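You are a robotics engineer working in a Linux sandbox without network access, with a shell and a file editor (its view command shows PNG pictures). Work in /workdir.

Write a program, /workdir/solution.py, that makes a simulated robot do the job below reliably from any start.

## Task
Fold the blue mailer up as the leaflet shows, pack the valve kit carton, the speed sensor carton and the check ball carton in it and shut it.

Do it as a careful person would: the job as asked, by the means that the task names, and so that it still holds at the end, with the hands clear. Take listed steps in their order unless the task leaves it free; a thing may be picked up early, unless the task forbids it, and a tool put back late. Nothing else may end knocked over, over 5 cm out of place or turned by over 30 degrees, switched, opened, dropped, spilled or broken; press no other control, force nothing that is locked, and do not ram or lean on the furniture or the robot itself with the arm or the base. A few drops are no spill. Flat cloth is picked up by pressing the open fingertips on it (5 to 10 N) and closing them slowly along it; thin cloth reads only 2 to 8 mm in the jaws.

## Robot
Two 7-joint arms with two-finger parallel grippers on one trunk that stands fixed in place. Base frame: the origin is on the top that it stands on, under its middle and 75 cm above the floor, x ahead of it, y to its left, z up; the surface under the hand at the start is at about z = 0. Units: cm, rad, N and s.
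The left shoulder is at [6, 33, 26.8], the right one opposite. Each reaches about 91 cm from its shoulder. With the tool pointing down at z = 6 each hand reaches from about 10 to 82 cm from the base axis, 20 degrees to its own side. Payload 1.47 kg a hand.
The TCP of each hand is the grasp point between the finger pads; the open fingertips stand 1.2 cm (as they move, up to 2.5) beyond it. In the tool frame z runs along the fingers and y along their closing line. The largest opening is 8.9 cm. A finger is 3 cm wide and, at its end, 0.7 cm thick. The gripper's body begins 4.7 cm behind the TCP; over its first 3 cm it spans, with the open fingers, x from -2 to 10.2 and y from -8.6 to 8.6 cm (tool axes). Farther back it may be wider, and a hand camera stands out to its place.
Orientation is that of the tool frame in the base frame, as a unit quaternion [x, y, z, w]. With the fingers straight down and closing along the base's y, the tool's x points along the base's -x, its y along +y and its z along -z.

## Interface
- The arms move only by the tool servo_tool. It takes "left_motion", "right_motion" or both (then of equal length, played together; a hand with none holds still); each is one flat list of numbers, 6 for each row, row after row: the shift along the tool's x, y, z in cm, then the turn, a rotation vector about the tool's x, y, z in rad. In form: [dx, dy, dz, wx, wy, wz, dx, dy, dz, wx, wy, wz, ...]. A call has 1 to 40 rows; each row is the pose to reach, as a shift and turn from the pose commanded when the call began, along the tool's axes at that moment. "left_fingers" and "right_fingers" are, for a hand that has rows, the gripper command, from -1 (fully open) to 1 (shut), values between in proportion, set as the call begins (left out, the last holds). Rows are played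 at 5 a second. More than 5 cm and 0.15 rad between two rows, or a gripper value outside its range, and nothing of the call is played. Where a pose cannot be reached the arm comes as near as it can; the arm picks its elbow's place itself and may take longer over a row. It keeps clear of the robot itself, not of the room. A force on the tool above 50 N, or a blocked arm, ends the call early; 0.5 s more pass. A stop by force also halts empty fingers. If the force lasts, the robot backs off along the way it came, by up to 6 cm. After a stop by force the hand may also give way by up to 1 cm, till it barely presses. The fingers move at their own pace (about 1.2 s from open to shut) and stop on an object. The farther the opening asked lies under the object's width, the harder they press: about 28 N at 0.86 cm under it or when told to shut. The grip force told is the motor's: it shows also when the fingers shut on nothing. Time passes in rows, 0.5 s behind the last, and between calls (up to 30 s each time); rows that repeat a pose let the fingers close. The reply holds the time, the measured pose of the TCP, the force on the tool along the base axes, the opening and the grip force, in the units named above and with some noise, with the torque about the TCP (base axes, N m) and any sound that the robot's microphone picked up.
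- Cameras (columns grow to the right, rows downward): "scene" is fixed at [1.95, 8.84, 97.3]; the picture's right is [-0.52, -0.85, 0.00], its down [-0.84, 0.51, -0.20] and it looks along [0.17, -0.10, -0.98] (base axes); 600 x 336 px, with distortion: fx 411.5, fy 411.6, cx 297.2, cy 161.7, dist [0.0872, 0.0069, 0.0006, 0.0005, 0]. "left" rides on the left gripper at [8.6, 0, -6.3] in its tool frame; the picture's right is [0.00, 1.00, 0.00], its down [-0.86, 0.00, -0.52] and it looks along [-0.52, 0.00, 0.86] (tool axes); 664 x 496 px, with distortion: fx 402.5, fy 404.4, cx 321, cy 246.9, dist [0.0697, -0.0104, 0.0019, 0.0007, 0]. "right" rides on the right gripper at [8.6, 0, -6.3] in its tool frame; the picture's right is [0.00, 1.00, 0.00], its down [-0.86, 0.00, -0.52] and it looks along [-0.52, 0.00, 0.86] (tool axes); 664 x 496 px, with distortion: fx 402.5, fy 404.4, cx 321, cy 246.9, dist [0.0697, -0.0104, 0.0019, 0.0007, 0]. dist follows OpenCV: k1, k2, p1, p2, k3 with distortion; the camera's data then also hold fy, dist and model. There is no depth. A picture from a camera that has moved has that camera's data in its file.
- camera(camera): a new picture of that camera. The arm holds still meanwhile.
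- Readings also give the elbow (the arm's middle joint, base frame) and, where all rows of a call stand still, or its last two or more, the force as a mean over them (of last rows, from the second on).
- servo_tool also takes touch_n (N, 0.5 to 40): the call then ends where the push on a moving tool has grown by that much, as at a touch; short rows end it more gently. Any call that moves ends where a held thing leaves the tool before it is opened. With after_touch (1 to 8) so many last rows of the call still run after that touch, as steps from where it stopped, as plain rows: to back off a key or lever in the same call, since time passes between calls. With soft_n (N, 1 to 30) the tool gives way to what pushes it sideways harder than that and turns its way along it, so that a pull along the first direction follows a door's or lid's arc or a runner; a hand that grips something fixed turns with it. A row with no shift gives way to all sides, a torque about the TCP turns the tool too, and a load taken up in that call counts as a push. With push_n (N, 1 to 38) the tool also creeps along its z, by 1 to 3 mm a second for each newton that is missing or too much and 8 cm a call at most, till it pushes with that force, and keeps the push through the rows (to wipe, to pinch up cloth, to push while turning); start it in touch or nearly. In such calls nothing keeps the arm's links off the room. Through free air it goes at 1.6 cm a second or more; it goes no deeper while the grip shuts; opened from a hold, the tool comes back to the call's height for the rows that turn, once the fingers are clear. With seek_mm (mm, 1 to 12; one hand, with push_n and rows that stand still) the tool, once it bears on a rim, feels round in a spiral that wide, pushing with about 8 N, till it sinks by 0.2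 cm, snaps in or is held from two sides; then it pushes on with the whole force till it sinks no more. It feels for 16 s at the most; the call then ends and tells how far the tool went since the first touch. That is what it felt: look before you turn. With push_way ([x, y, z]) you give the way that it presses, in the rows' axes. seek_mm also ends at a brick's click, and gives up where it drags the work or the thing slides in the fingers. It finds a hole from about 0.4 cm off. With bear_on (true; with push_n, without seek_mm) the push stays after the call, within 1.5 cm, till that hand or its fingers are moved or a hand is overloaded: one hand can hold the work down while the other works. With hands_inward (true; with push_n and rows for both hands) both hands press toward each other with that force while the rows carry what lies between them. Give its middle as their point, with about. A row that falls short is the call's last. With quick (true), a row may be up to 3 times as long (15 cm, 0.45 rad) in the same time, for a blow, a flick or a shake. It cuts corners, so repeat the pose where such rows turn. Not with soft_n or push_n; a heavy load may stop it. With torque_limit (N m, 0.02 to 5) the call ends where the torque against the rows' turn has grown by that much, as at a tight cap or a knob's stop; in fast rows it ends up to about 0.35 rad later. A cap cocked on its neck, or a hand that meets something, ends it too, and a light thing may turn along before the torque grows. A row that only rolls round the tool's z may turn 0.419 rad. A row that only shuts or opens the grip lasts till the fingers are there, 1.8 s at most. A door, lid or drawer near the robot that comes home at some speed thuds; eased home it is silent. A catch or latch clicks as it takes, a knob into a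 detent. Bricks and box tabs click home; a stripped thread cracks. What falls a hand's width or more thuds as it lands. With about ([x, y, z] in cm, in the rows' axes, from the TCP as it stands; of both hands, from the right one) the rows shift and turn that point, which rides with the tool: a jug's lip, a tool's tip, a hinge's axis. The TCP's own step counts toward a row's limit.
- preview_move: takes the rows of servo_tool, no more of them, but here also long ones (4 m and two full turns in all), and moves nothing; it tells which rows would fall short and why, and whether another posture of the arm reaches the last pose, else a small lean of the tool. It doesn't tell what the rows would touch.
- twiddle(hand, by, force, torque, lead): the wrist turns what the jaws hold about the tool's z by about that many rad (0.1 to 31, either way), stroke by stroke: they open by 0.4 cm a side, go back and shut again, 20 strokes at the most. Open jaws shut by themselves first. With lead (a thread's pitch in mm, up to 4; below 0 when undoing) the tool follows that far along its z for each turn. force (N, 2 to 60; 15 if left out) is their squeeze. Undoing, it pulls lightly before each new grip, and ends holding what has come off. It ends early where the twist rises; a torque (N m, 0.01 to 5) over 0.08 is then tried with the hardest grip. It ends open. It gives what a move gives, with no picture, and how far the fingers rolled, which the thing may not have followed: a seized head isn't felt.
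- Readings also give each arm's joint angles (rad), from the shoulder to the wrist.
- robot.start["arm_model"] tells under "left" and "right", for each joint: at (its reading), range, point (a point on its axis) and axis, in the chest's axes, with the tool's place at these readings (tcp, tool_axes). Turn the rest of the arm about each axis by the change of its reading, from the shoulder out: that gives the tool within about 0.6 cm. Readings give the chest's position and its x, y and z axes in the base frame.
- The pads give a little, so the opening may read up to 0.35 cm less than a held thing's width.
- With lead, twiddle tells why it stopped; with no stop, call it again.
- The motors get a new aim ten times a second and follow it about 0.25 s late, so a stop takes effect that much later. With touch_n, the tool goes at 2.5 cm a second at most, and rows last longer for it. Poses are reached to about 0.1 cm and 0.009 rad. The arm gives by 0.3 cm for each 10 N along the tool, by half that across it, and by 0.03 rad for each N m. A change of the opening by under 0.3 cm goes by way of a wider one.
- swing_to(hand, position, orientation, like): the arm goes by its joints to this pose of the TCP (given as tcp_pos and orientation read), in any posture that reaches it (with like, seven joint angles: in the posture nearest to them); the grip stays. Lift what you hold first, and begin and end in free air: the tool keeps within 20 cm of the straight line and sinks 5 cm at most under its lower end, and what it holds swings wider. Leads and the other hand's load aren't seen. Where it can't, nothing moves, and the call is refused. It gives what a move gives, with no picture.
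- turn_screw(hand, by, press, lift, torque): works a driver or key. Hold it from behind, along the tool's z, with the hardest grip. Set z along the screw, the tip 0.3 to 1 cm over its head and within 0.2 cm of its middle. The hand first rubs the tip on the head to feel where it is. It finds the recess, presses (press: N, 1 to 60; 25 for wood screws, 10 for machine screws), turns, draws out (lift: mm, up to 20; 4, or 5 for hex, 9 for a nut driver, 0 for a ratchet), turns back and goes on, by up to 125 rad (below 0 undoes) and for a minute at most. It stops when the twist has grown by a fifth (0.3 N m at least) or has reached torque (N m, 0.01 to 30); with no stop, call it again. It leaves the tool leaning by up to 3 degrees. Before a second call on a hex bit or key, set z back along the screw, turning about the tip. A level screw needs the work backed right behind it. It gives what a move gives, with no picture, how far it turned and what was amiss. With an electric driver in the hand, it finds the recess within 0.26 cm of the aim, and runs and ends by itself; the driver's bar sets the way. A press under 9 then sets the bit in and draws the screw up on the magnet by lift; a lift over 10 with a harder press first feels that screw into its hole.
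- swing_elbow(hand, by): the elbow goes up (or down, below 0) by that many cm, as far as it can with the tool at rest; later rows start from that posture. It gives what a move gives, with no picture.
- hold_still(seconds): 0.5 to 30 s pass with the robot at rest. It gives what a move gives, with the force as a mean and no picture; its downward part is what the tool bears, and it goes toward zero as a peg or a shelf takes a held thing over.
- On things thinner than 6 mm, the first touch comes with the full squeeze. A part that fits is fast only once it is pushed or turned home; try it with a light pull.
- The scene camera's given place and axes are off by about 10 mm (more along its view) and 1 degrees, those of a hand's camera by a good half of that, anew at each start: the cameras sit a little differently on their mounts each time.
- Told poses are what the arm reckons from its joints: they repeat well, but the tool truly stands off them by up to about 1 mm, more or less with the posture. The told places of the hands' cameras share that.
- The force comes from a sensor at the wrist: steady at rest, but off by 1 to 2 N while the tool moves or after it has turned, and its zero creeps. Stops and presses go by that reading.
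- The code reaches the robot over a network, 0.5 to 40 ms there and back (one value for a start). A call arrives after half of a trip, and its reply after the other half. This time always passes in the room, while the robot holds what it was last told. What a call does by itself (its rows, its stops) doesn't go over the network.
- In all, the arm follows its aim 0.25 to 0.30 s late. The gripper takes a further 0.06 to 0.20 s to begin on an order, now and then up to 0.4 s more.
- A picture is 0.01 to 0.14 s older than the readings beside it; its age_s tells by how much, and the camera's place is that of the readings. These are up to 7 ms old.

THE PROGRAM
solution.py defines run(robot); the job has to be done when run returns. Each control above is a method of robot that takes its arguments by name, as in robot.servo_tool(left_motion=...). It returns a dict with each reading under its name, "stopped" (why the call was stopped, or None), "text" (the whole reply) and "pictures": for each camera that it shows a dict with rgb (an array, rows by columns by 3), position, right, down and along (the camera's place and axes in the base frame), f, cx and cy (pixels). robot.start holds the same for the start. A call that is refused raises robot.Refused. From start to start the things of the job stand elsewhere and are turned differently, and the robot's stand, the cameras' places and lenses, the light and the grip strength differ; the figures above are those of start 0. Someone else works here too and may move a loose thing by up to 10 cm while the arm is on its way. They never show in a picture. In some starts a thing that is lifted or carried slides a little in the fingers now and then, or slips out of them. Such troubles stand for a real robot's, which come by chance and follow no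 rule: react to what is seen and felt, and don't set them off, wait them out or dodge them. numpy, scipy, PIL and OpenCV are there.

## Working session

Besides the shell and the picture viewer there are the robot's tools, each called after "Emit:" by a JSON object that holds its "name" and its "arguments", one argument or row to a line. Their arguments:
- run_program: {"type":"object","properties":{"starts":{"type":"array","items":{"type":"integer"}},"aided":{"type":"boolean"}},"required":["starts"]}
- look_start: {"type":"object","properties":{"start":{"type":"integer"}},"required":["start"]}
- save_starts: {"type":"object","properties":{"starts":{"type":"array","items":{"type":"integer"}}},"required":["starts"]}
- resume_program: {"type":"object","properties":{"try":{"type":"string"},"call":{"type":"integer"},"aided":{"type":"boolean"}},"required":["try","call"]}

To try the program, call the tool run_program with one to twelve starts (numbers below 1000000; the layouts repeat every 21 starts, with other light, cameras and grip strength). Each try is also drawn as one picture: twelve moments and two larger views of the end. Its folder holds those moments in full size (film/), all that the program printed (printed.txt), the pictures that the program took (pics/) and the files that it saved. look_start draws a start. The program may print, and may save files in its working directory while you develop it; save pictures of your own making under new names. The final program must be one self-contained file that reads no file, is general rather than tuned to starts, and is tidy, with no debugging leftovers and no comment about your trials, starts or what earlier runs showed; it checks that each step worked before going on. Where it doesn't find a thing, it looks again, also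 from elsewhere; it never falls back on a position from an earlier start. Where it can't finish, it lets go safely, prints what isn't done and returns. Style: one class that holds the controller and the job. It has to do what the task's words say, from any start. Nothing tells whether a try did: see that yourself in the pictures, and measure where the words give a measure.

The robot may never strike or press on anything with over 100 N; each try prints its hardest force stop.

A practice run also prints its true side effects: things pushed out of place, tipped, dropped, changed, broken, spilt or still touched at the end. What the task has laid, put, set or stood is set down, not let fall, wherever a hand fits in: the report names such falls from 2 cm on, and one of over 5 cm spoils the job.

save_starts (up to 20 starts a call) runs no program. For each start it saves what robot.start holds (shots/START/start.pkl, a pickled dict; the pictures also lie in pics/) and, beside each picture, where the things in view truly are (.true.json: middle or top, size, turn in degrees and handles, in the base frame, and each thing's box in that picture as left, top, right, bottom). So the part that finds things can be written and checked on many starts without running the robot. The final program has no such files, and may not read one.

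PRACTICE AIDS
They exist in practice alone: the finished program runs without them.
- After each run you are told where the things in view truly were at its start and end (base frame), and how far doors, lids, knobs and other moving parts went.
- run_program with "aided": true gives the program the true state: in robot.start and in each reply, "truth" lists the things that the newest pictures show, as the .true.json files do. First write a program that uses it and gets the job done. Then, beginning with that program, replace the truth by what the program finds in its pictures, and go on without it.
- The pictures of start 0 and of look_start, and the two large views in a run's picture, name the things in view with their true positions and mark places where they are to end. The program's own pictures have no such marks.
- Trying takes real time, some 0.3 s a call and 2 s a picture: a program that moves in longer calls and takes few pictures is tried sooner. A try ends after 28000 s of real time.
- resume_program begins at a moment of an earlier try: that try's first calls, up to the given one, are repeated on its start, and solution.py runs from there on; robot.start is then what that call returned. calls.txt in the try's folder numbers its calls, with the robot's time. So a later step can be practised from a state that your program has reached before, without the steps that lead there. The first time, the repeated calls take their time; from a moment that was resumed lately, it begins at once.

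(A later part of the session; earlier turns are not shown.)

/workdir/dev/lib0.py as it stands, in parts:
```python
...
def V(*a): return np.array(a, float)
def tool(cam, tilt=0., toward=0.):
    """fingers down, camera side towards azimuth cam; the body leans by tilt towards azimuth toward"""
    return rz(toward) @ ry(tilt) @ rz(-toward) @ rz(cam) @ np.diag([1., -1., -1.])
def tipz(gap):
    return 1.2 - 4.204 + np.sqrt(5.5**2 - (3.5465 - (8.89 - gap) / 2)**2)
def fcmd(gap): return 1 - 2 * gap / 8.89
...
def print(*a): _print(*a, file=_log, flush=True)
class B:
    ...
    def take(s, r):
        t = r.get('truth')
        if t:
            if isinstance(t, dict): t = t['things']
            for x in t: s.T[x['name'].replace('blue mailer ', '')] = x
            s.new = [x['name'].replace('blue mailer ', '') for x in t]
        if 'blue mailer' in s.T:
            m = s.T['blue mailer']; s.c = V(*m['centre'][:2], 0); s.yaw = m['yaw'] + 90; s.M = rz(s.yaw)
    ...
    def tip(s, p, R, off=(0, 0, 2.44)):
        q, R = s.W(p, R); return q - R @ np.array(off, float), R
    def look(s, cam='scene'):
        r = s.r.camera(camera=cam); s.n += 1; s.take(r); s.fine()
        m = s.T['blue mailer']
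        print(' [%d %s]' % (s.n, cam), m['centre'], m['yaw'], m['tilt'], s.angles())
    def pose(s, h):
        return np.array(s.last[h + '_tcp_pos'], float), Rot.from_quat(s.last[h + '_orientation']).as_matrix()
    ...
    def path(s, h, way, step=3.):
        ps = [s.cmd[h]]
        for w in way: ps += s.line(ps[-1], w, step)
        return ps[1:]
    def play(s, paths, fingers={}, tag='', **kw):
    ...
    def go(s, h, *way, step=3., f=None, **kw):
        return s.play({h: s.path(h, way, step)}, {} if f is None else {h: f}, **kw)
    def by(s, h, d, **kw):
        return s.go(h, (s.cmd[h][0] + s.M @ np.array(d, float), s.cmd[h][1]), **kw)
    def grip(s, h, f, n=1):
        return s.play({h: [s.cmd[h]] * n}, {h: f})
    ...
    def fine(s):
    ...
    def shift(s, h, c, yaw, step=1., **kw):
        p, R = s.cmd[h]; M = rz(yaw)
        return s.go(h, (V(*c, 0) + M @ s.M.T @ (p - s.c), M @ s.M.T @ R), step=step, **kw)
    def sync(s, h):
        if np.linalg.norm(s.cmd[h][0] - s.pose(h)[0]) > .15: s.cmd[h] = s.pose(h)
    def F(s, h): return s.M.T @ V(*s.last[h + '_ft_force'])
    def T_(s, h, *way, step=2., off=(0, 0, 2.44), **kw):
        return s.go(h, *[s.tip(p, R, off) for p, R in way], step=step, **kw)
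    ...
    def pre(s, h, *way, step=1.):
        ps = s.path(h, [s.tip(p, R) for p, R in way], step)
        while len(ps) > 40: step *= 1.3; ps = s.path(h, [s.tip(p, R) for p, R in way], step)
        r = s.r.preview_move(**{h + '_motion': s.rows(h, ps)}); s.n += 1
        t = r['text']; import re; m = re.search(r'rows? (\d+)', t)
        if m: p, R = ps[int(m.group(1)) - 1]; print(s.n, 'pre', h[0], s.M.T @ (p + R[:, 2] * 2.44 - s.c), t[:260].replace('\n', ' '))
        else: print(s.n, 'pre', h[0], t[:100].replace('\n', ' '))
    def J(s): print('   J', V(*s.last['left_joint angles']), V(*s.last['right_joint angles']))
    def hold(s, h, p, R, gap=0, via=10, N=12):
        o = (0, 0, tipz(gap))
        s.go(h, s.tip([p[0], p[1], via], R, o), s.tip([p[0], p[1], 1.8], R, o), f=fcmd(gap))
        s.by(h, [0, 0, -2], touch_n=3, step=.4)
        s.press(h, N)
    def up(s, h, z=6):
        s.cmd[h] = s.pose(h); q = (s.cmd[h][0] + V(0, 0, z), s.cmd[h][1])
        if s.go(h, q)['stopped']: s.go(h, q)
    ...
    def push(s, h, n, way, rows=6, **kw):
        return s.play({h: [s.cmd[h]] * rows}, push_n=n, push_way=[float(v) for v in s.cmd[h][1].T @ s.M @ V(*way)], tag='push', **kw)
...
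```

```bash
cd /workdir && dev/l "cut -c1-230"; tail -1 $(ls -d runs/* | tail -1)/calls.txt
```

```text
/workdir/runs/033_start0
08:20:54
 [1 scene] [25.8, 0.1, 0.2] -90.0 0 flap 5, Rwing 9, back 58
7 press r tip [2.02 0.05 0.83] err [ 0.11  0.04 -0.16] F [-4.2 -8.8 34.8] gap 4.33 
 [8 scene] [25.8, 0.1, 0.2] -90.0 0 
11 push l tip [-13.15   3.55   0.04] err [0.76 0.02 0.03] F [-6.7  0.2  0.9] gap 0.0 
   z 0.02  edge z 0.00 F [-6.7   0.16  0.9 ] c [25.82  0.16] -0.36
   z 0.16  edge z 0.16 F [-6.7  -0.34 -0.5 ] c [25.82  0.16] -0.36
   z 0.37  edge z 0.37 F [-5.    0.17 -1.2 ] c [25.82  0.16] -0.36
   z 0.63  edge z 0.61 F [-5.4  -0.32 -1.3 ] c [25.88  0.18] -0.23
   z 0.90  edge z 0.86 F [-5.    0.68 -1.5 ] c [25.88  0.2 ] -0.23
19 push l tip [-13.13   3.54   0.05] err [0.82 0.05 0.02] F [-0.1 -0.1  0. ] gap 0.0 stopped in row 5 (right hand): the force on the tool passed its limit 
   z 0.03  edge z 0.00 F [-0.1 -0.1  0. ] c [26.08  0.2 ] -0.96
   z 0.24  edge z 0.00 F [-0.1 -0.1 -0.2] c [26.08  0.2 ] -0.96
   z 0.46  edge z 0.00 F [ 0.  -0.2 -0.1] c [26.08  0.2 ] -0.96
   z 0.82  edge z 0.00 F [-0.19 -0.3  -0.2 ] c [26.08  0.2 ] -0.96
   z 1.01  edge z 0.00 F [ 0.1 -0.2 -0.1] c [26.08  0.2 ] -0.96
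27 push l tip [-12.55   3.5    0.12] err [1.34 0.   0.02] F [-0.81  0.49  0.4 ] gap 0.0 
   z 0.10  edge z 0.00 F [-0.82  0.47  0.4 ] c [26.68  0.18] -2.14
   z 0.31  edge z 0.01 F [0.1 0.1 0.1] c [26.68  0.18] -2.14
   z 0.55  edge z 0.01 F [-0.   0.1 -0.1] c [26.68  0.18] -2.14
   z 0.80  edge z 0.01 F [ 0.1  0.  -0.3] c [26.68  0.18] -2.14
   z 1.05  edge z 0.01 F [-0.1  0.1 -0.3] c [26.68  0.18] -2.09
35 push l tip [-12.39   3.49   0.11] err [ 1.5  -0.07  0.  ] F [-0.3  -0.01  0.1 ] gap 0.0 
   z 0.09  edge z -0.00 F [-0.3  -0.02  0.1 ] c [27.4  0.1] -3.1
   z 0.28  edge z 0.01 F [-0.01  0.2  -0.1 ] c [27.4  0.1] -3.1
   z 0.62  edge z 0.01 F [ 0.08  0.4  -0.1 ] c [27.4  0.1] -3.1
   z 0.82  edge z 0.01 F [0.3  0.02 0.  ] c [27.4  0.1] -3.1
   z 1.10  edge z 0.01 F [ 0.1   0.01 -0.1 ] c [27.4  0.1] -3.1
154 193.1 s servo_tool
```

```bash
cd /workdir
cat >> dev/lib0.py <<'EOF'
    def lift(s, h, edge, out, L, R, N=7, via=8, top=88, half=1.5, off=(0, 0, 2.44), f=1):
        out = V(*out, 0); e = V(*edge, 0) + out * (half + .6)
        s.sync(h)
        s.go(h, s.tip(e + V(0, 0, via), R, off), s.tip(e + V(0, 0, .9), R, off), f=f)
        s.by(h, [0, 0, -2], touch_n=2, step=.3)
        s.push(h, N, -out, rows=8)
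        p0, R0 = s.cmd[h]
        def at(d, z): return p0 + s.M @ (out * d + V(0, 0, z)), R0
        def arc(a, rho=0, pre=0):
            t = np.radians(a); t0 = np.radians(rho)
            return at((L - pre) * np.cos(t) - L * np.cos(t0), max(0, (L - pre) * np.sin(min(t, 1.0)) - L * np.sin(t0)))
        s.play({h: [arc(a, 0, min(.15, a / 60)) for a in [*np.arange(1.2, 15, 1.2), *np.arange(16, 37, 2)]]}, tag='bite'); s.look()
        s.play({h: [at(-.4, 3.5), at(.8, 3.5), at(.8, 1.5), at(.8, .2)]}); s.look()
        s.sync(h)
        s.play({h: [at(.1, .1)] + [arc(a, 10, .25) for a in (10, 13, 16, 20, 25, 30, 36, 42, 48, 54, 60, 67, 74, 81, 88) if a <= top]}, tag='bite2'); s.look()
        return at
EOF
dev/x <<'EOF'
def run(robot):
    b = B(robot); b.look()
    b.T_('left', ([0, 12, 27], tool(90)), ([-12, 12, 20], tool(0)), f=1)
    b.up('right', 12); b.sync('right')
    b.hold('right', [2.5, -2], tool(-90, 22, -90), gap=4, via=10, N=26); b.look()
    b.lift('left', [-11.8, 4], (-1, 0), 6.4, tool(0), top=60)
    b.by('left', [-2, 0, 0]); b.by('left', [0, 2, 5]); b.look()
    b.up('right', 12); b.sync('right')
    b.hold('right', [1.5, -20.3], tool(-90), gap=4, via=12, N=20); b.look()
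    R = tool(0)
    def arc(a, r): t = np.radians(a); return V(-5.4 - r * np.cos(t) - 1.5, 1, .15 + r * np.sin(t)), R
    b.T_('left', ([-14, 1, 8], R), ([-14, 1, 1.5], R), *[arc(a, r) for a, r in ((22, 5.8), (35, 5.6), (50, 5.4), (70, 5.3), (90, 5.3), (105, 5.5), (120, 5.7), (135, 5.9))], step=1., tag='over'); b.look()
    b.play({'left': b.path('left', [(b.cmd['left'][0] + b.M @ V(1., 0, 0), b.cmd['left'][1])], .125)}, push_n=30, push_way=[0, 0, 1], tag='press'); b.look()
    b.by('left', [-.6, 0, 2]); b.sync('left')
    b.T_('left', arc(120, 5.9), arc(100, 5.9), arc(80, 6), ([-9.5, 1, 10], R)); b.look()
EOF
```

```text
(no output)
```

Emit:
{"name": "resume_program", "arguments": {
  "try": "runs/031_start0",
  "call": 94,
  "aided": true
}}

```text
start 0: the program ran to its end; ended at 195 s after 33 calls; force stops 0; side effects: parts mailer right inner is still touched; picture: runs/034_start0/film.png
truly, at the start (base frame, cm): blue mailer middle [13.0, -0.9, 0.2], turned -92.0 degrees; valve kit carton middle [23.6, 23.8, 0.9], turned -110.0 degrees; blue mailer inside top [13.4, -0.9, 0.3], turned -92.0 degrees; speed sensor carton middle [32.5, -20.9, 0.9], turned 63.0 degrees; check ball carton middle [23.1, -22.9, 0.8], turned 168.0 degrees; leaflet middle [51.6, 3.6, 13.3], turned -95.0 degrees; blue mailer left lid wing middle [30.3, 9.1, 0.2], turned to 0.0 degrees (shut 90.0, open 0.0); blue mailer tuck flap middle [38.0, -1.7, 0.2], turned to 0.0 degrees (shut 90.0, open 0.0); blue mailer lid middle [29.9, -1.4, 0.2], turned to 0.0 degrees (shut 90.0, open 0.0); blue mailer left back ear middle [21.8, 10.2, 0.2], turned to -0.0 degrees (shut 90.0, open 0.0); blue mailer back wall middle [21.6, -1.2, 0.2], turned to -0.0 degrees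 (shut 90.0, open 0.0); blue mailer right lid wing middle [29.6, -11.9, 0.2], turned to 0.0 degrees (shut 90.0, open 0.0); blue mailer right back ear middle [21.0, -12.5, 0.2], turned to -0.0 degrees (shut 90.0, open 0.0); blue mailer left outer wall middle [13.4, 11.6, 0.2], turned to 0.0 degrees (shut 90.0, open 0.0); blue mailer left wall top middle [13.5, 15.1, 0.2], turned to -0.0 degrees (shut 90.0, open 0.0); blue mailer left inner wall middle [13.6, 18.5, 0.2], turned to -0.0 degrees (shut 90.0, open 0.0)
truly, at the end (base frame, cm): blue mailer middle [26.0, 0.2, 0.2], turned -91.0 degrees; valve kit carton middle [33.0, 33.0, 0.9], turned 179.0 degrees; blue mailer inside top [26.4, 0.2, 0.3], turned -91.0 degrees; speed sensor carton middle [37.9, -29.9, 0.9], turned 0.0 degrees; blue mailer right inner wall middle [25.6, -19.2, 0.2], turned to 0.3 degrees (shut 90.0, open 0.0); blue mailer right wall top middle [25.7, -15.8, 0.2], turned to -0.3 degrees (shut 90.0, open 0.0); blue mailer right outer wall middle [25.8, -12.3, 0.2], turned to -0.0 degrees (shut 90.0, open 0.0); blue mailer right back ear middle [32.8, -11.3, 2.7], turned to 0.4 degrees (shut 90.0, open 0.0); blue mailer front wall middle [17.5, 0.4, 0.2], turned to 0.0 degrees (shut 90.0, open 0.0); blue mailer right front ear middle [17.4, -11.0, 0.2], turned to 0.4 degrees (shut 90.0, open 0.0); blue mailer right lid wing middle [37.2, -10.5, 10.0], turned to 8.6 degrees (shut 90.0, open 0.0); blue mailer left front ear middle [17.9, 11.8, 0.2], turned to 0.5 degrees (shut 90.0, open 0.0); blue mailer back wall middle [33.2, 0.1, 2.8], turned to 56.6 degrees (shut 90.0, open 0.0); blue mailer left outer wall middle [26.3, 12.7, 0.2], turned to 0.2 degrees (shut 90.0, open 0.0); blue mailer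 lid middle [37.7, 0.0, 9.8], turned to 0.9 degrees (shut 90.0, open 0.0); blue mailer left wall top middle [26.4, 16.2, 0.2], turned to 0.0 degrees (shut 90.0, open 0.0)
truly, parts that move: blue mailer left lid wing turns from 90 (shut) to 0 (open) degrees: 0 at the start, 0 to 0.1 on the way, 0.1 at the end; blue mailer tuck flap turns from 90 (shut) to 0 (open) degrees: 0 at the start, 0 to 5.1 on the way, 5.1 at the end; blue mailer lid turns from 90 (shut) to 0 (open) degrees: 0 at the start, 0 to 1.1 on the way, 0.9 at the end; blue mailer left back ear turns from 90 (shut) to 0 (open) degrees: -0 at the start, -0 to 0.2 on the way, 0.2 at the end; blue mailer back wall turns from 90 (shut) to 0 (open) degrees: -0 at the start, -0 to 57.7 on the way, 56.6 at the end; blue mailer right lid wing turns from 90 (shut) to 0 (open) degrees: 0 at the start, 0 to 8.6 on the way, 8.6 at the end; blue mailer right back ear turns from 90 (shut) to 0 (open) degrees: -0 at the start, -0 to 0.4 on the way, 0.4 at the end; blue mailer left outer wall turns from 90 (shut) to 0 (open) degrees: 0 at the start, 0 to 0.3 on the way, 0.2 at the end
```

```bash
cd /workdir && dev/l "cut -c1-230"; tail -1 $(ls -d runs/* | tail -1)/calls.txt
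```

```text
/workdir/runs/034_start0
08:22:41
 [1 scene] [25.8, 0.1, 0.2] -90.0 0 flap 5, Rwing 9, back 58
7 press r tip [ 2.62 -1.88  0.78] err [ 0.12  0.04 -0.13] F [-2.4 -6.3 25.4] gap 4.2 
 [8 scene] [25.8, 0.1, 0.2] -90.0 0 
11 push l tip [-13.16   3.98   0.04] err [0.75 0.02 0.03] F [-6.4  0.6  1.2] gap 0.0 
12 bite l tip [-11.6    3.95   3.67] err [ 0.21 -0.02 -0.04] F [-0.1  0.  -0.1] gap 0.0 
 [13 scene] [26.0, 0.2, 0.2] -91.0 0 
 [15 scene] [26.0, 0.2, 0.2] -91.0 0 
16 bite2 l tip [-10.25   3.64   4.16] err [-0.03  0.02  0.06] F [-0.1 -0.  -0.2] gap 0.0 
 [17 scene] [26.1, 0.3, 0.2] -91.0 0 
 [20 scene] [26.1, 0.3, 0.2] -91.0 0 
25 press r tip [  1.56 -20.24   0.27] err [ 0.11  0.   -0.08] F [-3.59 -4.78 21.2 ] gap 4.2 
 [26 scene] [26.0, 0.2, 0.2] -91.0 0 
27 over l tip [-2.72  1.02  4.36] err [0.   0.02 0.02] F [-0.19 -0.4   0.  ] gap 0.0 
 [28 scene] [26.0, 0.2, 0.2] -91.0 0 
29 press l tip [-1.99  0.92  0.26] err [-0.25 -0.09 -4.08] F [-12.49   9.66  31.4 ] gap 0.0 
 [30 scene] [26.0, 0.2, 0.2] -91.0 0 
 [33 scene] [26.0, 0.2, 0.2] -91.0 0 
127 195.3 s camera
```

```bash
cd /workdir && dev/x <<'EOF'
def run(robot):
    b = B(robot); b.look()
    b.T_('left', ([0, 12, 27], tool(90)), ([-12, 12, 20], tool(0)), f=1)
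    b.up('right', 12); b.sync('right')
    b.hold('right', [3, 0], tool(-90, 12, -70), gap=4, via=10, N=26); b.look()
    h = 'left'; R = tool(0); L = 6.35
    def ang():
        r = robot.camera(camera='scene'); b.take(r); b.fine(); p, R = b.pose(h)
        print('   z %.2f  edge z %.2f' % (p[2] - 2.44, 6.35 * np.sin(np.radians(b.T['front wall']['now']))), 'F', b.F(h), 'c', b.c[:2], round(b.yaw, 2), b.F('right'))
    def arc(a0, a1, n):
        p0, R0 = b.cmd[h]; t0 = np.radians(a0)
        return [(p0 + b.M @ V(L * (np.cos(t0) - np.cos(t)), 0, L * (np.sin(t) - np.sin(t0))), R0) for t in np.radians(np.linspace(a0, a1, n + 1)[1:])]
    for P, n, stages in ((7, 8, (0, 9)), (7, 3, (0, 9)), (7, 8, (0, 9, 18, 27, 36))):
        b.sync(h)
        b.T_(h, ([-13.9, 2.5, 3], R), ([-13.9, 2.5, .7], R))
        b.by(h, [0, 0, -2], touch_n=2, step=.3)
        b.push(h, P, (1, 0, 0), rows=6); ang()
        for a0, a1 in zip(stages, stages[1:]):
            b.play({h: arc(a0, a1, n)}, push_n=P, push_way=[float(v) for v in b.cmd[h][1].T @ b.M @ V(1, 0, 0)]); ang()
        b.by(h, [-1.5, 0, 1])
    b.look()
EOF
```

```text
(no output)
```

Emit:
{"name": "resume_program", "arguments": {
  "try": "runs/031_start0",
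  "call": 94,
  "aided": true
}}

```text
start 0: the program ran to its end; ended at 186 s after 36 calls; force stops 0; side effects: parts mailer is still touched; parts mailer back is still touched; picture: runs/035_start0/film.png
truly, at the start (base frame, cm): blue mailer middle [13.0, -0.9, 0.2], turned -92.0 degrees; valve kit carton middle [23.6, 23.8, 0.9], turned -110.0 degrees; blue mailer inside top [13.4, -0.9, 0.3], turned -92.0 degrees; speed sensor carton middle [32.5, -20.9, 0.9], turned 63.0 degrees; check ball carton middle [23.1, -22.9, 0.8], turned 168.0 degrees; leaflet middle [51.6, 3.6, 13.3], turned -95.0 degrees; blue mailer left lid wing middle [30.3, 9.1, 0.2], turned to 0.0 degrees (shut 90.0, open 0.0); blue mailer tuck flap middle [38.0, -1.7, 0.2], turned to 0.0 degrees (shut 90.0, open 0.0); blue mailer lid middle [29.9, -1.4, 0.2], turned to 0.0 degrees (shut 90.0, open 0.0); blue mailer left back ear middle [21.8, 10.2, 0.2], turned to -0.0 degrees (shut 90.0, open 0.0); blue mailer back wall middle [21.6, -1.2, 0.2], turned to -0.0 degrees (shut 90.0, open 0.0); blue mailer right lid wing middle [29.6, -11.9, 0.2], turned to 0.0 degrees (shut 90.0, open 0.0); blue mailer right back ear middle [21.0, -12.5, 0.2], turned to -0.0 degrees (shut 90.0, open 0.0); blue mailer left outer wall middle [13.4, 11.6, 0.2], turned to 0.0 degrees (shut 90.0, open 0.0); blue mailer left wall top middle [13.5, 15.1, 0.2], turned to -0.0 degrees (shut 90.0, open 0.0); blue mailer left inner wall middle [13.6, 18.5, 0.2], turned to -0.0 degrees (shut 90.0, open 0.0)
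truly, at the end (base frame, cm): blue mailer middle [26.0, 0.2, 0.2], turned -91.0 degrees; valve kit carton middle [33.0, 33.0, 0.9], turned 179.0 degrees; blue mailer inside top [26.4, 0.2, 0.3], turned -91.0 degrees; speed sensor carton middle [37.9, -29.9, 0.9], turned 0.0 degrees; blue mailer back wall middle [33.9, 0.1, 2.1], turned to 38.8 degrees (shut 90.0, open 0.0); blue mailer front wall middle [17.5, 0.3, 0.2], turned to -0.0 degrees (shut 90.0, open 0.0); blue mailer left front ear middle [17.7, 11.7, 0.2], turned to 0.5 degrees (shut 90.0, open 0.0); blue mailer right back ear middle [33.6, -11.2, 2.1], turned to 0.4 degrees (shut 90.0, open 0.0); blue mailer lid middle [40.4, 0.1, 7.4], turned to 0.4 degrees (shut 90.0, open 0.0); blue mailer left back ear middle [33.9, 11.5, 2.0], turned to 0.2 degrees (shut 90.0, open 0.0); blue mailer right outer wall middle [25.9, -12.3, 0.2], turned to 0.4 degrees (shut 90.0, open 0.0); blue mailer left outer wall middle [26.2, 12.7, 0.2], turned to 0.3 degrees (shut 90.0, open 0.0); blue mailer right front ear middle [17.5, -11.1, 0.2], turned to 0.4 degrees (shut 90.0, open 0.0); blue mailer right lid wing middle [40.1, -10.4, 7.7], turned to 8.6 degrees (shut 90.0, open 0.0); blue mailer left lid wing middle [40.5, 10.6, 7.4], turned to 0.1 degrees (shut 90.0, open 0.0); blue mailer right wall top middle [25.9, -15.8, 0.2], turned to -0.4 degrees (shut 90.0, open 0.0)
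truly, parts that move: blue mailer left lid wing turns from 90 (shut) to 0 (open) degrees: 0 at the start, 0 to 0.1 on the way, 0.1 at the end; blue mailer tuck flap turns from 90 (shut) to 0 (open) degrees: 0 at the start, 0 to 5.1 on the way, 5.1 at the end; blue mailer lid turns from 90 (shut) to 0 (open) degrees: 0 at the start, 0 to 1.1 on the way, 0.4 at the end; blue mailer left back ear turns from 90 (shut) to 0 (open) degrees: -0 at the start, -0 to 0.2 on the way, 0.2 at the end; blue mailer back wall turns from 90 (shut) to 0 (open) degrees: -0 at the start, -0 to 57.7 on the way, 38.8 at the end; blue mailer right lid wing turns from 90 (shut) to 0 (open) degrees: 0 at the start, 0 to 8.6 on the way, 8.6 at the end; blue mailer right back ear turns from 90 (shut) to 0 (open) degrees: -0 at the start, -0 to 0.4 on the way, 0.4 at the end; blue mailer left outer wall turns from 90 (shut) to 0 (open) degrees: 0 at the start, 0 to 0.3 on the way, 0.3 at the end
```

```bash
cd /workdir && dev/l "cut -c1-230"; tail -1 $(ls -d runs/* | tail -1)/calls.txt
```

```text
/workdir/runs/035_start0
08:25:08
 [1 scene] [25.8, 0.1, 0.2] -90.0 0 flap 5, Rwing 9, back 58
7 press r tip [3.4  0.12 0.41] err [ 0.52  0.12 -0.52] F [-0.1 -4.3 24.8] gap 4.28 
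 [8 scene] [25.9, 0.1, 0.2] -90.0 0 back 37
11 push l tip [-13.23   2.51   0.03] err [ 0.74  0.04 -0.01] F [-6.7  0.1  0.6] gap 0.0 
   z 0.01  edge z -0.00 F [-6.7  0.1  0.6] c [25.9  0.1] 0.0 [-0.1 -4.1 24.4]
   z 0.86  edge z 0.83 F [-4.7   0.17 -2.1 ] c [25.92  0.14] -0.36 [-0.17 -4.5  26.4 ]
16 push l tip [-13.16   2.45   0.06] err [0.7  0.   0.04] F [-8.8   0.64  1.6 ] gap 0.0 
   z 0.04  edge z -0.00 F [-8.8   0.64  1.6 ] c [25.92  0.14] -0.36 [-0.07 -4.3  26.3 ]
   z 0.82  edge z 0.83 F [-7.1  -0.44 -1.6 ] c [25.98  0.16] -0.36 [ 0.13 -4.1  26.2 ]
21 push l tip [-13.19   2.45   0.02] err [ 0.68  0.02 -0.01] F [-6.6  -0.24  0.9 ] gap 0.0 
   z 0.00  edge z -0.00 F [-6.6  -0.24  0.9 ] c [25.98  0.16] -0.36 [ 0.32 -3.8  25.9 ]
   z 0.89  edge z 0.86 F [-6.29 -1.27 -1.8 ] c [26.    0.18] -0.59 [ 0.54 -3.39 25.7 ]
   z 1.92  edge z -0.00 F [-0.1 -0.   0.1] c [26.01  0.22] -0.48 [ 0.93 -3.09 25.2 ]
   z 2.94  edge z -0.00 F [-0.3 -0.  -0.2] c [26.01  0.22] -0.48 [ 0.73 -3.29 25.3 ]
   z 3.75  edge z -0.00 F [-0.4 -0.  -0.1] c [26.    0.22] -0.59 [ 0.73 -2.99 25.3 ]
 [27 scene] [26.0, 0.2, 0.2] -91.0 0 back 39
130 186.3 s camera
```

```bash
cd /workdir && sed -i "s/b.hold('right', \[3, 0\], tool(-90, 12, -70), gap=4, via=10, N=26)/b.hold('right', [2.5, 0.5], tool(-90, 10, -90), gap=2, via=10, N=26)/; s/for P, n, stages in .*/for P, n, stages in ((13, 5, (0, 8, 14, 20, 28, 36)),):/; s/-13.9, 2.5/-13.9, 2./g" solution.py
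```

```text
(no output)
```

Emit:
{"name": "resume_program", "arguments": {
  "try": "runs/031_start0",
  "call": 94,
  "aided": true
}}

```text
start 0: the program ran to its end; ended at 172 s after 24 calls; force stops 1, the hardest at 50 N; side effects: parts mailer is still touched; picture: runs/036_start0/film.png
truly, at the start (base frame, cm): blue mailer middle [13.0, -0.9, 0.2], turned -92.0 degrees; valve kit carton middle [23.6, 23.8, 0.9], turned -110.0 degrees; blue mailer inside top [13.4, -0.9, 0.3], turned -92.0 degrees; speed sensor carton middle [32.5, -20.9, 0.9], turned 63.0 degrees; check ball carton middle [23.1, -22.9, 0.8], turned 168.0 degrees; leaflet middle [51.6, 3.6, 13.3], turned -95.0 degrees; blue mailer left lid wing middle [30.3, 9.1, 0.2], turned to 0.0 degrees (shut 90.0, open 0.0); blue mailer tuck flap middle [38.0, -1.7, 0.2], turned to 0.0 degrees (shut 90.0, open 0.0); blue mailer lid middle [29.9, -1.4, 0.2], turned to 0.0 degrees (shut 90.0, open 0.0); blue mailer left back ear middle [21.8, 10.2, 0.2], turned to -0.0 degrees (shut 90.0, open 0.0); blue mailer back wall middle [21.6, -1.2, 0.2], turned to -0.0 degrees (shut 90.0, open 0.0); blue mailer right lid wing middle [29.6, -11.9, 0.2], turned to 0.0 degrees (shut 90.0, open 0.0); blue mailer right back ear middle [21.0, -12.5, 0.2], turned to -0.0 degrees (shut 90.0, open 0.0); blue mailer left outer wall middle [13.4, 11.6, 0.2], turned to 0.0 degrees (shut 90.0, open 0.0); blue mailer left wall top middle [13.5, 15.1, 0.2], turned to -0.0 degrees (shut 90.0, open 0.0); blue mailer left inner wall middle [13.6, 18.5, 0.2], turned to -0.0 degrees (shut 90.0, open 0.0)
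truly, at the end (base frame, cm): blue mailer middle [27.1, 0.3, 0.2], turned -91.0 degrees; valve kit carton middle [33.0, 33.0, 0.9], turned 179.0 degrees; blue mailer inside top [27.5, 0.3, 0.3], turned -91.0 degrees; speed sensor carton middle [37.9, -29.9, 0.9], turned 0.0 degrees; blue mailer back wall middle [34.3, 0.2, 2.7], turned to 54.2 degrees (shut 90.0, open 0.0); blue mailer front wall middle [18.6, 0.4, 0.2], turned to 0.8 degrees (shut 90.0, open 0.0); blue mailer left front ear middle [18.9, 11.8, 0.2], turned to 0.6 degrees (shut 90.0, open 0.0); blue mailer lid middle [39.2, 0.1, 9.6], turned to 0.7 degrees (shut 90.0, open 0.0); blue mailer left back ear middle [34.4, 11.5, 2.6], turned to 0.2 degrees (shut 90.0, open 0.0); blue mailer left outer wall middle [27.3, 12.8, 0.2], turned to 0.0 degrees (shut 90.0, open 0.0); blue mailer right back ear middle [34.0, -11.2, 2.6], turned to 0.4 degrees (shut 90.0, open 0.0); blue mailer right outer wall middle [26.9, -12.2, 0.2], turned to 0.0 degrees (shut 90.0, open 0.0); blue mailer right front ear middle [18.5, -11.0, 0.2], turned to 0.4 degrees (shut 90.0, open 0.0); blue mailer left lid wing middle [39.4, 10.6, 9.6], turned to 0.1 degrees (shut 90.0, open 0.0); blue mailer left wall top middle [27.3, 16.3, 0.2], turned to 0.0 degrees (shut 90.0, open 0.0); blue mailer right lid wing middle [38.7, -10.4, 9.8], turned to 8.6 degrees (shut 90.0, open 0.0)
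truly, parts that move: blue mailer left lid wing turns from 90 (shut) to 0 (open) degrees: 0 at the start, 0 to 0.1 on the way, 0.1 at the end; blue mailer tuck flap turns from 90 (shut) to 0 (open) degrees: 0 at the start, 0 to 5.1 on the way, 5 at the end; blue mailer lid turns from 90 (shut) to 0 (open) degrees: 0 at the start, 0 to 1.1 on the way, 0.7 at the end; blue mailer left back ear turns from 90 (shut) to 0 (open) degrees: -0 at the start, -0 to 0.2 on the way, 0.2 at the end; blue mailer back wall turns from 90 (shut) to 0 (open) degrees: -0 at the start, -0 to 57.7 on the way, 54.2 at the end; blue mailer right lid wing turns from 90 (shut) to 0 (open) degrees: 0 at the start, 0 to 8.6 on the way, 8.6 at the end; blue mailer right back ear turns from 90 (shut) to 0 (open) degrees: -0 at the start, -0 to 0.4 on the way, 0.4 at the end; blue mailer left outer wall turns from 90 (shut) to 0 (open) degrees: 0 at the start, 0 to 0.3 on the way, 0 at the end
```

```bash
cd /workdir && dev/l "cut -c1-230"; tail -1 $(ls -d runs/* | tail -1)/calls.txt
```

```text
/workdir/runs/036_start0
08:26:19
 [1 scene] [25.8, 0.1, 0.2] -90.0 0 flap 5, Rwing 9, back 58
7 press r tip [2.6  0.57 0.5 ] err [ 0.09  0.02 -0.09] F [-4.9 -7.4 27.4] gap 2.15 
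 [8 scene] [25.8, 0.1, 0.2] -90.0 0 
11 push l tip [-12.81   2.03   0.04] err [1.06 0.13 0.  ] F [-0.  -0.1 -0.1] gap 0.0 stopped in row 5 (right hand): the force on the tool passed its limit 
   z 0.02  edge z 0.00 F [ 0.  -0.1 -0.1] c [26.2  0.3] 0.0 [-0.1 -0.6  1.8]
   z 0.81  edge z 0.09 F [-2.94  2.15 -0.8 ] c [27.08  0.28] -0.95 [ 3.03 -2.05  1.2 ]
   z 1.47  edge z 0.09 F [-3.35  3.55 -1.3 ] c [27.08  0.28] -0.87 [ 3.66 -3.85  1.2 ]
   z 2.07  edge z 0.09 F [-2.87  4.46 -2.  ] c [27.08  0.3 ] -0.87 [ 2.97 -4.36  1.7 ]
   z 2.57  edge z 0.09 F [-10.09   5.23  -6.6 ] c [27.08  0.3 ] -0.96 [10.29 -5.43  6.2 ]
   z 3.11  edge z 0.09 F [-12.79   5.29  -9.5 ] c [27.08  0.3 ] -0.96 [13.09 -5.18  8.8 ]
 [18 scene] [27.1, 0.3, 0.2] -91.0 0 back 54
118 171.7 s camera
```

```bash
cd /workdir
cat >> dev/lib0.py <<'EOF'
    def ratchet(s, h, edge, out, L, R, gap=8.89, N=9, via=8, top=88):
        out = V(*out, 0); o = V(0, np.sign((s.M @ out) @ (s.M @ R)[:, 1]) * gap / 2, tipz(gap)); e = V(*edge, 0) + out * .6
        s.sync(h)
        s.go(h, s.tip(e + V(0, 0, via), R, o), s.tip(e + V(0, 0, .9), R, o), f=fcmd(gap))
        s.by(h, [0, 0, -2], touch_n=2, step=.3)
        s.push(h, N, -out, rows=6)
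        p0, R0 = s.cmd[h]; way = [float(v) for v in R0.T @ s.M @ -out]
        def at(d, z): return p0 + s.M @ (out * d + V(0, 0, z)), R0
        def arc(a, rho=0, pre=0):
            t = np.radians(a); t0 = np.radians(rho)
            return at((L - pre) * np.cos(t) - L * np.cos(t0), max(0, (L - pre) * np.sin(min(t, 1.0)) - L * np.sin(t0)))
        s.play({h: [arc(a) for a in (2, 4, 7, 10, 13, 16, 20, 24, 28, 32, 36)]}, push_n=N, push_way=way, tag='bite'); s.look()
        s.play({h: [at(-.2, 3.3), at(1, 3.3), at(1, 1.5), at(1, .4)]}); s.look()
        s.sync(h)
        s.play({h: [at(.4, .05)] + [arc(a, 7, .4) for a in (7, 9, 12, 16, 20, 25, 30, 36, 42, 48, 54, 60, 67, 74, 81, 88) if a <= top]}, tag='bite2'); s.look()
EOF
dev/x <<'EOF'
def run(robot):
    b = B(robot); b.look()
    b.hold('right', [15.5, -6], tool(-90), gap=8, via=6, N=26)
    b.ratchet('left', [27.8, 3.5], (1, 0), 5.6, tool(90, 2.5, 0))
    b.T_('left', ([22.16 - 4.3, 3.5, 3], tool(90)), ([22.16 - 4.3, 3.5, 2.5], tool(90)), off=(0,0,1.2))
    b.T_('left', *[([22.2 - g / 2, 3.5, 1.3], tool(90)) for g in (8, 6.5, 5, 3.5, 2, .5, 0, 0, 0)], f=1, tag='pinch'); b.look()
    b.up('right', 5); b.shift('left', (16, 4), 0, step=1.5); b.look()
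    b.sync('right'); b.T_('right', ([12, -16, 6], tool(-90, 10, 0)))
    b.hold('right', [3, -20.3], tool(-90, 12, 0), via=4, N=15)
    def arc(g, beta=0, r=16.85):
        a = g + beta; t = np.radians(a); R = tool(90, np.interp(a, [70, 115, 170], [0, 15, 15]), 180); q = np.radians(beta)
        return V(-5.4 + 10.8 * np.cos(q) + r * np.cos(t), 3.5, .15 + 10.8 * np.sin(q) + r * np.sin(t)) - R[:, 2] * 1.15, R
    b.T_('left', *[arc(a) for a in range(5, 96, 5)], *[arc(a) for a in range(90, 44, -7)], tag='arc'); b.look(); b.J()
    b.up('right', 6)
    b.shift('left', (25, 0), 0, step=1.5); b.look()
    b.sync('right'); b.hold('right', [-8.4, -6], tool(-90), gap=0, via=6, N=15)
    b.T_('left', *[arc(48 - be / 3, be) for be in range(5, 61, 5)], tag='front'); b.look()
    b.T_('left', *[arc(48 - be / 3, be) for be in range(55, 29, -5)], tag='front'); b.look()
    b.up('right', 8)
    b.T_('left', *[arc(48 - be / 3, be) for be in range(25, -1, -5)], tag='front'); b.look()
    b.sync('right'); b.hold('right', [1.5, -20.3], tool(-90), gap=4, via=8, N=20)
    b.T_('left', *[arc(a) for a in range(55, 134, 6)], *[arc(a) for a in range(126, 59, -6)], tag='arc'); b.look()
    b.grip('left', fcmd(4), 3); b.by('left', [0, 0, 7]); b.look()
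EOF
```

```text
(no output)
```

Emit:
{"name": "resume_program", "arguments": {
  "try": "runs/013_start0",
  "call": 26,
  "aided": true
}}

```text
start 0: the program ran to its end; ended at 110 s after 31 calls; force stops 0; side effects: none; picture: runs/037_start0/film.png
truly, at the start (base frame, cm): blue mailer middle [13.0, -0.9, 0.2], turned -92.0 degrees; valve kit carton middle [23.6, 23.8, 0.9], turned -110.0 degrees; blue mailer inside top [13.4, -0.9, 0.3], turned -92.0 degrees; speed sensor carton middle [32.5, -20.9, 0.9], turned 63.0 degrees; check ball carton middle [23.1, -22.9, 0.8], turned 168.0 degrees; leaflet middle [51.6, 3.6, 13.3], turned -95.0 degrees; blue mailer left lid wing middle [30.3, 9.1, 0.2], turned to 0.0 degrees (shut 90.0, open 0.0); blue mailer tuck flap middle [38.0, -1.7, 0.2], turned to 0.0 degrees (shut 90.0, open 0.0); blue mailer lid middle [29.9, -1.4, 0.2], turned to 0.0 degrees (shut 90.0, open 0.0); blue mailer left back ear middle [21.8, 10.2, 0.2], turned to -0.0 degrees (shut 90.0, open 0.0); blue mailer back wall middle [21.6, -1.2, 0.2], turned to -0.0 degrees (shut 90.0, open 0.0); blue mailer right lid wing middle [29.6, -11.9, 0.2], turned to 0.0 degrees (shut 90.0, open 0.0); blue mailer right back ear middle [21.0, -12.5, 0.2], turned to -0.0 degrees (shut 90.0, open 0.0); blue mailer left outer wall middle [13.4, 11.6, 0.2], turned to 0.0 degrees (shut 90.0, open 0.0); blue mailer left wall top middle [13.5, 15.1, 0.2], turned to -0.0 degrees (shut 90.0, open 0.0); blue mailer left inner wall middle [13.6, 18.5, 0.2], turned to -0.0 degrees (shut 90.0, open 0.0)
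truly, at the end (base frame, cm): blue mailer middle [9.0, 4.8, 0.2], turned -89.0 degrees; valve kit carton middle [33.0, 33.0, 0.9], turned 179.0 degrees; blue mailer inside top [9.4, 4.9, 0.3], turned -89.0 degrees; speed sensor carton middle [37.9, -29.9, 0.9], turned 0.0 degrees; check ball carton middle [30.1, -34.9, 0.8], turned -180.0 degrees; blue mailer right front ear middle [0.8, -6.7, 0.2], turned to 0.1 degrees (shut 90.0, open 0.0); blue mailer right outer wall middle [9.3, -7.7, 0.2], turned to -0.0 degrees (shut 90.0, open 0.0); leaflet middle [51.6, 3.6, 13.3], turned -95.0 degrees; blue mailer front wall middle [0.5, 4.7, 0.2], turned to -0.0 degrees (shut 90.0, open 0.0); blue mailer right wall top middle [9.3, -11.1, 0.2], turned to -0.1 degrees (shut 90.0, open 0.0); blue mailer right inner wall middle [9.4, -14.6, 0.2], turned to 0.1 degrees (shut 90.0, open 0.0); blue mailer right back ear middle [17.6, -6.4, 0.2], turned to 0.4 degrees (shut 90.0, open 0.0); blue mailer tuck flap middle [34.0, 5.3, 0.2], turned to 0.2 degrees (shut 90.0, open 0.0); blue mailer back wall middle [17.6, 5.0, 0.2], turned to 0.0 degrees (shut 90.0, open 0.0); blue mailer left front ear middle [0.4, 16.1, 0.2], turned to 0.2 degrees (shut 90.0, open 0.0); blue mailer lid middle [26.0, 5.1, 0.2], turned to 0.0 degrees (shut 90.0, open 0.0)
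truly, parts that move: blue mailer left lid wing turns from 90 (shut) to 0 (open) degrees: 0 at the start, 0 to 0.1 on the way, 0.1 at the end; blue mailer tuck flap turns from 90 (shut) to 0 (open) degrees: 0 at the start, -0.1 to 0.9 on the way, 0.2 at the end; blue mailer lid turns from 90 (shut) to 0 (open) degrees: 0 at the start, 0 to 0.1 on the way, 0 at the end; blue mailer left back ear turns from 90 (shut) to 0 (open) degrees: -0 at the start, -0 to 0.2 on the way, 0.2 at the end; blue mailer back wall turns from 90 (shut) to 0 (open) degrees: -0 at the start, -0.1 to -0 on the way, 0 at the end; blue mailer right lid wing turns from 90 (shut) to 0 (open) degrees: 0 at the start, 0 to 0.4 on the way, 0.4 at the end; blue mailer right back ear turns from 90 (shut) to 0 (open) degrees: -0 at the start, -0 to 0.4 on the way, 0.4 at the end; blue mailer left outer wall turns from 90 (shut) to 0 (open) degrees: 0 at the start, 0 to 0.1 on the way, 0 at the end
```

```bash
cd /workdir && dev/l "cut -c1-230"; tail -1 $(ls -d runs/* | tail -1)/calls.txt
```

```text
/workdir/runs/037_start0
08:29:05
 [1 scene] [9.0, 4.9, 0.2] -90.0 0 
4 press r tip [15.6  -5.92  0.22] err [ 0.13  0.02 -0.28] F [-1.67 -9.39 26.4 ] gap 8.53 
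7 push l tip [23.26  3.65  0.33] err [-0.63  0.15  0.07] F [9.02 2.73 0.1 ] gap 8.93 
8 bite l tip [20.62  3.5   3.55] err [-1.56 -0.15 -0.05] F [ 0.2  0.1 -0.2] gap 8.88 
 [9 scene] [8.9, 4.8, 0.2] -89.0 0 
 [11 scene] [8.9, 4.8, 0.2] -89.0 0 
12 bite2 l tip [18.05  3.52  4.01] err [0.03 0.03 0.01] F [ 0.39 -0.31 -0.1 ] gap 8.88 
 [13 scene] [8.9, 4.9, 0.2] -89.0 0 
15 pinch l tip [22.26  3.51  1.37] err [0.05 0.02 0.05] F [ 0.2 -0.1 -0.1] gap 0.0 
 [16 scene] [8.9, 4.9, 0.2] -89.0 0 
 [20 scene] [9.0, 4.8, 0.2] -89.0 0 
24 press r tip [  3.03 -20.24   0.3 ] err [ 0.02  0.03 -0.06] F [-2.85 -2.75 14.3 ] gap 0.0 
25 arc l tip [16.77  3.58 13.83] err [ 0.1   0.09 -0.01] F [-0.2  0.  -0.1] gap 0.0 
 [26 scene] [9.0, 4.9, 0.2] -89.0 0 
   J [ 0.99 -0.46 -0.1   2.68 -0.05  0.92  2.53] [ 1.2  -0.44 -0.18  3.14  0.19  0.56  2.42]
 [29 scene] [9.0, 4.8, 0.2] -89.0 0 
    > right hand out of reach, approached as far as the arm can: row 6 (row 6: the arm would meet the robot's body; short by 1.0 cm and 0.017 rad)
   J [ 0.89  0.05 -0.2   2.17  0.01  0.91  2.25] [ 1.37 -0.36  0.31  2.85  0.25  0.65  3.03]
 [31 scene] [9.0, 4.8, 0.2] -89.0 0 
57 109.7 s camera
```

```bash
cd /workdir && python3 - <<'EOF'
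for f in ('dev/lib0.py','solution.py'):
    s=open(f).read()
    old="s.play({h: [arc(a) for a in (2, 4, 7, 10, 13, 16, 20, 24, 28, 32, 36)]}, push_n=N, push_way=way, tag='bite'); s.look()"
    new="""pre = lambda a: np.interp(a, [0, 4, 36], [0, .22, .5])
        s.play({h: [arc(a, 0, pre(a)) for a in (2, 4, 7, 10, 13)]}, tag='bite'); s.look()
        s.play({h: [arc(a, 0, pre(a)) for a in (16, 20, 24, 28, 32, 36)]}, tag='bite'); s.look()"""
    assert old in s
    open(f,'w').write(s.replace(old,new))
EOF
sed -i "s/tag='pinch'); b.look()/tag='pinch'); b.look()\n    if b.last['left_finger_gap'] < .1: return/" solution.py
```

```text
(no output)
```

Emit:
{"name": "resume_program", "arguments": {
  "try": "runs/013_start0",
  "call": 26,
  "aided": true
}}

```text
start 0: the program ran to its end; ended at 136 s after 49 calls; force stops 0; side effects: parts mailer right inner is still touched; picture: runs/038_start0/film.png
truly, at the start (base frame, cm): blue mailer middle [13.0, -0.9, 0.2], turned -92.0 degrees; valve kit carton middle [23.6, 23.8, 0.9], turned -110.0 degrees; blue mailer inside top [13.4, -0.9, 0.3], turned -92.0 degrees; speed sensor carton middle [32.5, -20.9, 0.9], turned 63.0 degrees; check ball carton middle [23.1, -22.9, 0.8], turned 168.0 degrees; leaflet middle [51.6, 3.6, 13.3], turned -95.0 degrees; blue mailer left lid wing middle [30.3, 9.1, 0.2], turned to 0.0 degrees (shut 90.0, open 0.0); blue mailer tuck flap middle [38.0, -1.7, 0.2], turned to 0.0 degrees (shut 90.0, open 0.0); blue mailer lid middle [29.9, -1.4, 0.2], turned to 0.0 degrees (shut 90.0, open 0.0); blue mailer left back ear middle [21.8, 10.2, 0.2], turned to -0.0 degrees (shut 90.0, open 0.0); blue mailer back wall middle [21.6, -1.2, 0.2], turned to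 -0.0 degrees (shut 90.0, open 0.0); blue mailer right lid wing middle [29.6, -11.9, 0.2], turned to 0.0 degrees (shut 90.0, open 0.0); blue mailer right back ear middle [21.0, -12.5, 0.2], turned to -0.0 degrees (shut 90.0, open 0.0); blue mailer left outer wall middle [13.4, 11.6, 0.2], turned to 0.0 degrees (shut 90.0, open 0.0); blue mailer left wall top middle [13.5, 15.1, 0.2], turned to -0.0 degrees (shut 90.0, open 0.0); blue mailer left inner wall middle [13.6, 18.5, 0.2], turned to -0.0 degrees (shut 90.0, open 0.0)
truly, at the end (base frame, cm): blue mailer middle [24.4, 1.3, 0.2], turned -87.0 degrees; valve kit carton middle [33.0, 33.0, 0.9], turned 179.0 degrees; blue mailer inside top [24.8, 1.3, 0.3], turned -87.0 degrees; blue mailer right inner wall middle [25.3, -18.1, 0.2], turned to 0.4 degrees (shut 90.0, open 0.0); blue mailer right wall top middle [25.1, -14.7, 0.2], turned to 0.3 degrees (shut 90.0, open 0.0); blue mailer right outer wall middle [25.0, -11.2, 0.2], turned to -0.9 degrees (shut 90.0, open 0.0); blue mailer tuck flap middle [40.2, 2.1, 16.7], turned to 5.1 degrees (shut 90.0, open 0.0); blue mailer right back ear middle [32.0, -9.8, 2.7], turned to 0.2 degrees (shut 90.0, open 0.0); blue mailer right front ear middle [16.8, -10.4, 1.5], turned to 0.1 degrees (shut 90.0, open 0.0); blue mailer right lid wing middle [36.6, -8.7, 9.9], turned to 0.4 degrees (shut 90.0, open 0.0); blue mailer lid middle [36.1, 1.8, 9.8], turned to 1.1 degrees (shut 90.0, open 0.0); blue mailer left lid wing middle [35.7, 12.4, 9.8], turned to 0.1 degrees (shut 90.0, open 0.0); blue mailer back wall middle [31.6, 1.6, 2.8], turned to 56.3 degrees (shut 90.0, open 0.0); leaflet middle [51.6, 3.6, 13.3], turned -95.0 degrees; blue mailer front wall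 middle [16.2, 0.9, 1.5], turned to 25.6 degrees (shut 90.0, open 0.0); blue mailer left back ear middle [31.0, 13.0, 2.6], turned to -0.2 degrees (shut 90.0, open 0.0)
truly, parts that move: blue mailer left lid wing turns from 90 (shut) to 0 (open) degrees: 0 at the start, 0 to 0.1 on the way, 0.1 at the end; blue mailer tuck flap turns from 90 (shut) to 0 (open) degrees: 0 at the start, -0.1 to 89.2 on the way, 5.1 at the end; blue mailer lid turns from 90 (shut) to 0 (open) degrees: 0 at the start, -1.4 to 3.3 on the way, 1.1 at the end; blue mailer left back ear turns from 90 (shut) to 0 (open) degrees: -0 at the start, -0.2 to 0.2 on the way, -0.2 at the end; blue mailer back wall turns from 90 (shut) to 0 (open) degrees: -0 at the start, -0.1 to 59.5 on the way, 56.3 at the end; blue mailer right lid wing turns from 90 (shut) to 0 (open) degrees: 0 at the start, 0 to 0.4 on the way, 0.4 at the end; blue mailer right back ear turns from 90 (shut) to 0 (open) degrees: -0 at the start, -0 to 0.3 on the way, 0.2 at the end; blue mailer left outer wall turns from 90 (shut) to 0 (open) degrees: 0 at the start, 0 to 0.1 on the way, 0.1 at the end
```

```bash
cd /workdir && dev/l "cut -c1-230"; tail -1 $(ls -d runs/* | tail -1)/calls.txt
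```

```text
/workdir/runs/038_start0
08:31:50
 [1 scene] [9.0, 4.9, 0.2] -90.0 0 
4 press r tip [15.6  -5.92  0.22] err [ 0.13  0.02 -0.28] F [-1.67 -9.39 26.4 ] gap 8.53 
7 push l tip [23.26  3.65  0.33] err [-0.63  0.15  0.07] F [9.02 2.73 0.1 ] gap 8.93 
8 bite l tip [22.97  3.72  1.51] err [ 0.15  0.06 -0.01] F [11.44  4.81 -1.  ] gap 8.93 
 [9 scene] [8.8, 4.8, 0.2] -89.0 0 flap 13
10 bite l tip [22.21  3.39  3.52] err [ 0.19 -0.01  0.19] F [11.11  4.75  3.  ] gap 8.93 
 [11 scene] [8.8, 4.8, 0.2] -89.0 0 flap 35
 [13 scene] [8.8, 4.8, 0.2] -89.0 0 flap 12
14 bite2 l tip [18.43  3.24  4.26] err [ 0.3  -0.14  0.24] F [6.91 0.44 2.6 ] gap 8.93 
 [15 scene] [8.8, 4.8, 0.2] -89.0 0 flap 83
17 pinch l tip [22.15  3.26  1.66] err [-0.01 -0.21  0.37] F [ 0.55 -2.21  6.2 ] gap 0.35 
 [18 scene] [8.7, 4.7, 0.2] -88.0 0 flap 88
 [22 scene] [16.1, 4.1, 0.2] -90.0 0 flap 89
26 press r tip [  2.96 -20.39   0.31] err [ 0.03 -0.01 -0.07] F [-3.8 -3.2 15.2] gap 0.0 
27 arc l tip [16.83  3.47 14.28] err [0.18 0.01 0.46] F [-1.3 -0.9 -1. ] gap 0.28 
 [28 scene] [16.2, 4.3, 0.4] -90.0 0 flap 41, Rinner 2, Router -2, lid 3, back 45
   J [ 1.25 -0.29 -0.49  2.49 -0.15  0.91  2.44] [ 1.07 -0.29 -0.33  3.01  0.1   0.56  2.25]
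 [31 scene] [24.9, 0.2, 0.3] -90.0 1 Router -0
34 press r tip [-8.39 -5.95  0.27] err [-0.    0.01 -0.03] F [-2.2 -5.5 15.5] gap 0.0 
35 front l tip [ 0.66  3.71 27.86] err [0.21 0.24 0.38] F [ 0.3 -3.5 -4.8] gap 0.33 
 [36 scene] [22.3, 0.6, 4.9] -89.0 59 flap 9, front 57, lid -1, back 30
37 front l tip [10.5   3.57 22.93] err [0.25 0.11 0.62] F [ 0.25 -3.   -0.4 ] gap 0.33 
 [38 scene] [24.4, 0.8, 2.6] -88.0 27 flap 12, front 26, lid 1, back 50
40 front l tip [16.84  3.59 14.15] err [0.18 0.12 0.33] F [0.01 0.2  0.  ] gap 0.28 
 [41 scene] [24.5, 1.2, 0.2] -88.0 0 flap 41, lid 2, back 46
44 press r tip [  1.58 -20.34   0.25] err [ 0.09  0.01 -0.09] F [-3.6  -5.17 21.2 ] gap 4.15 
45 arc l tip [13.94  3.6  16.23] err [0.13 0.14 0.35] F [-1.07 -1.86 -1.3 ] gap 0.33 
 [46 scene] [24.4, 1.3, 0.3] -87.0 0 flap 29, Router -3, back 57
 [49 scene] [24.4, 1.3, 0.2] -87.0 0 Router -1, flap 5
75 136.2 s camera
```

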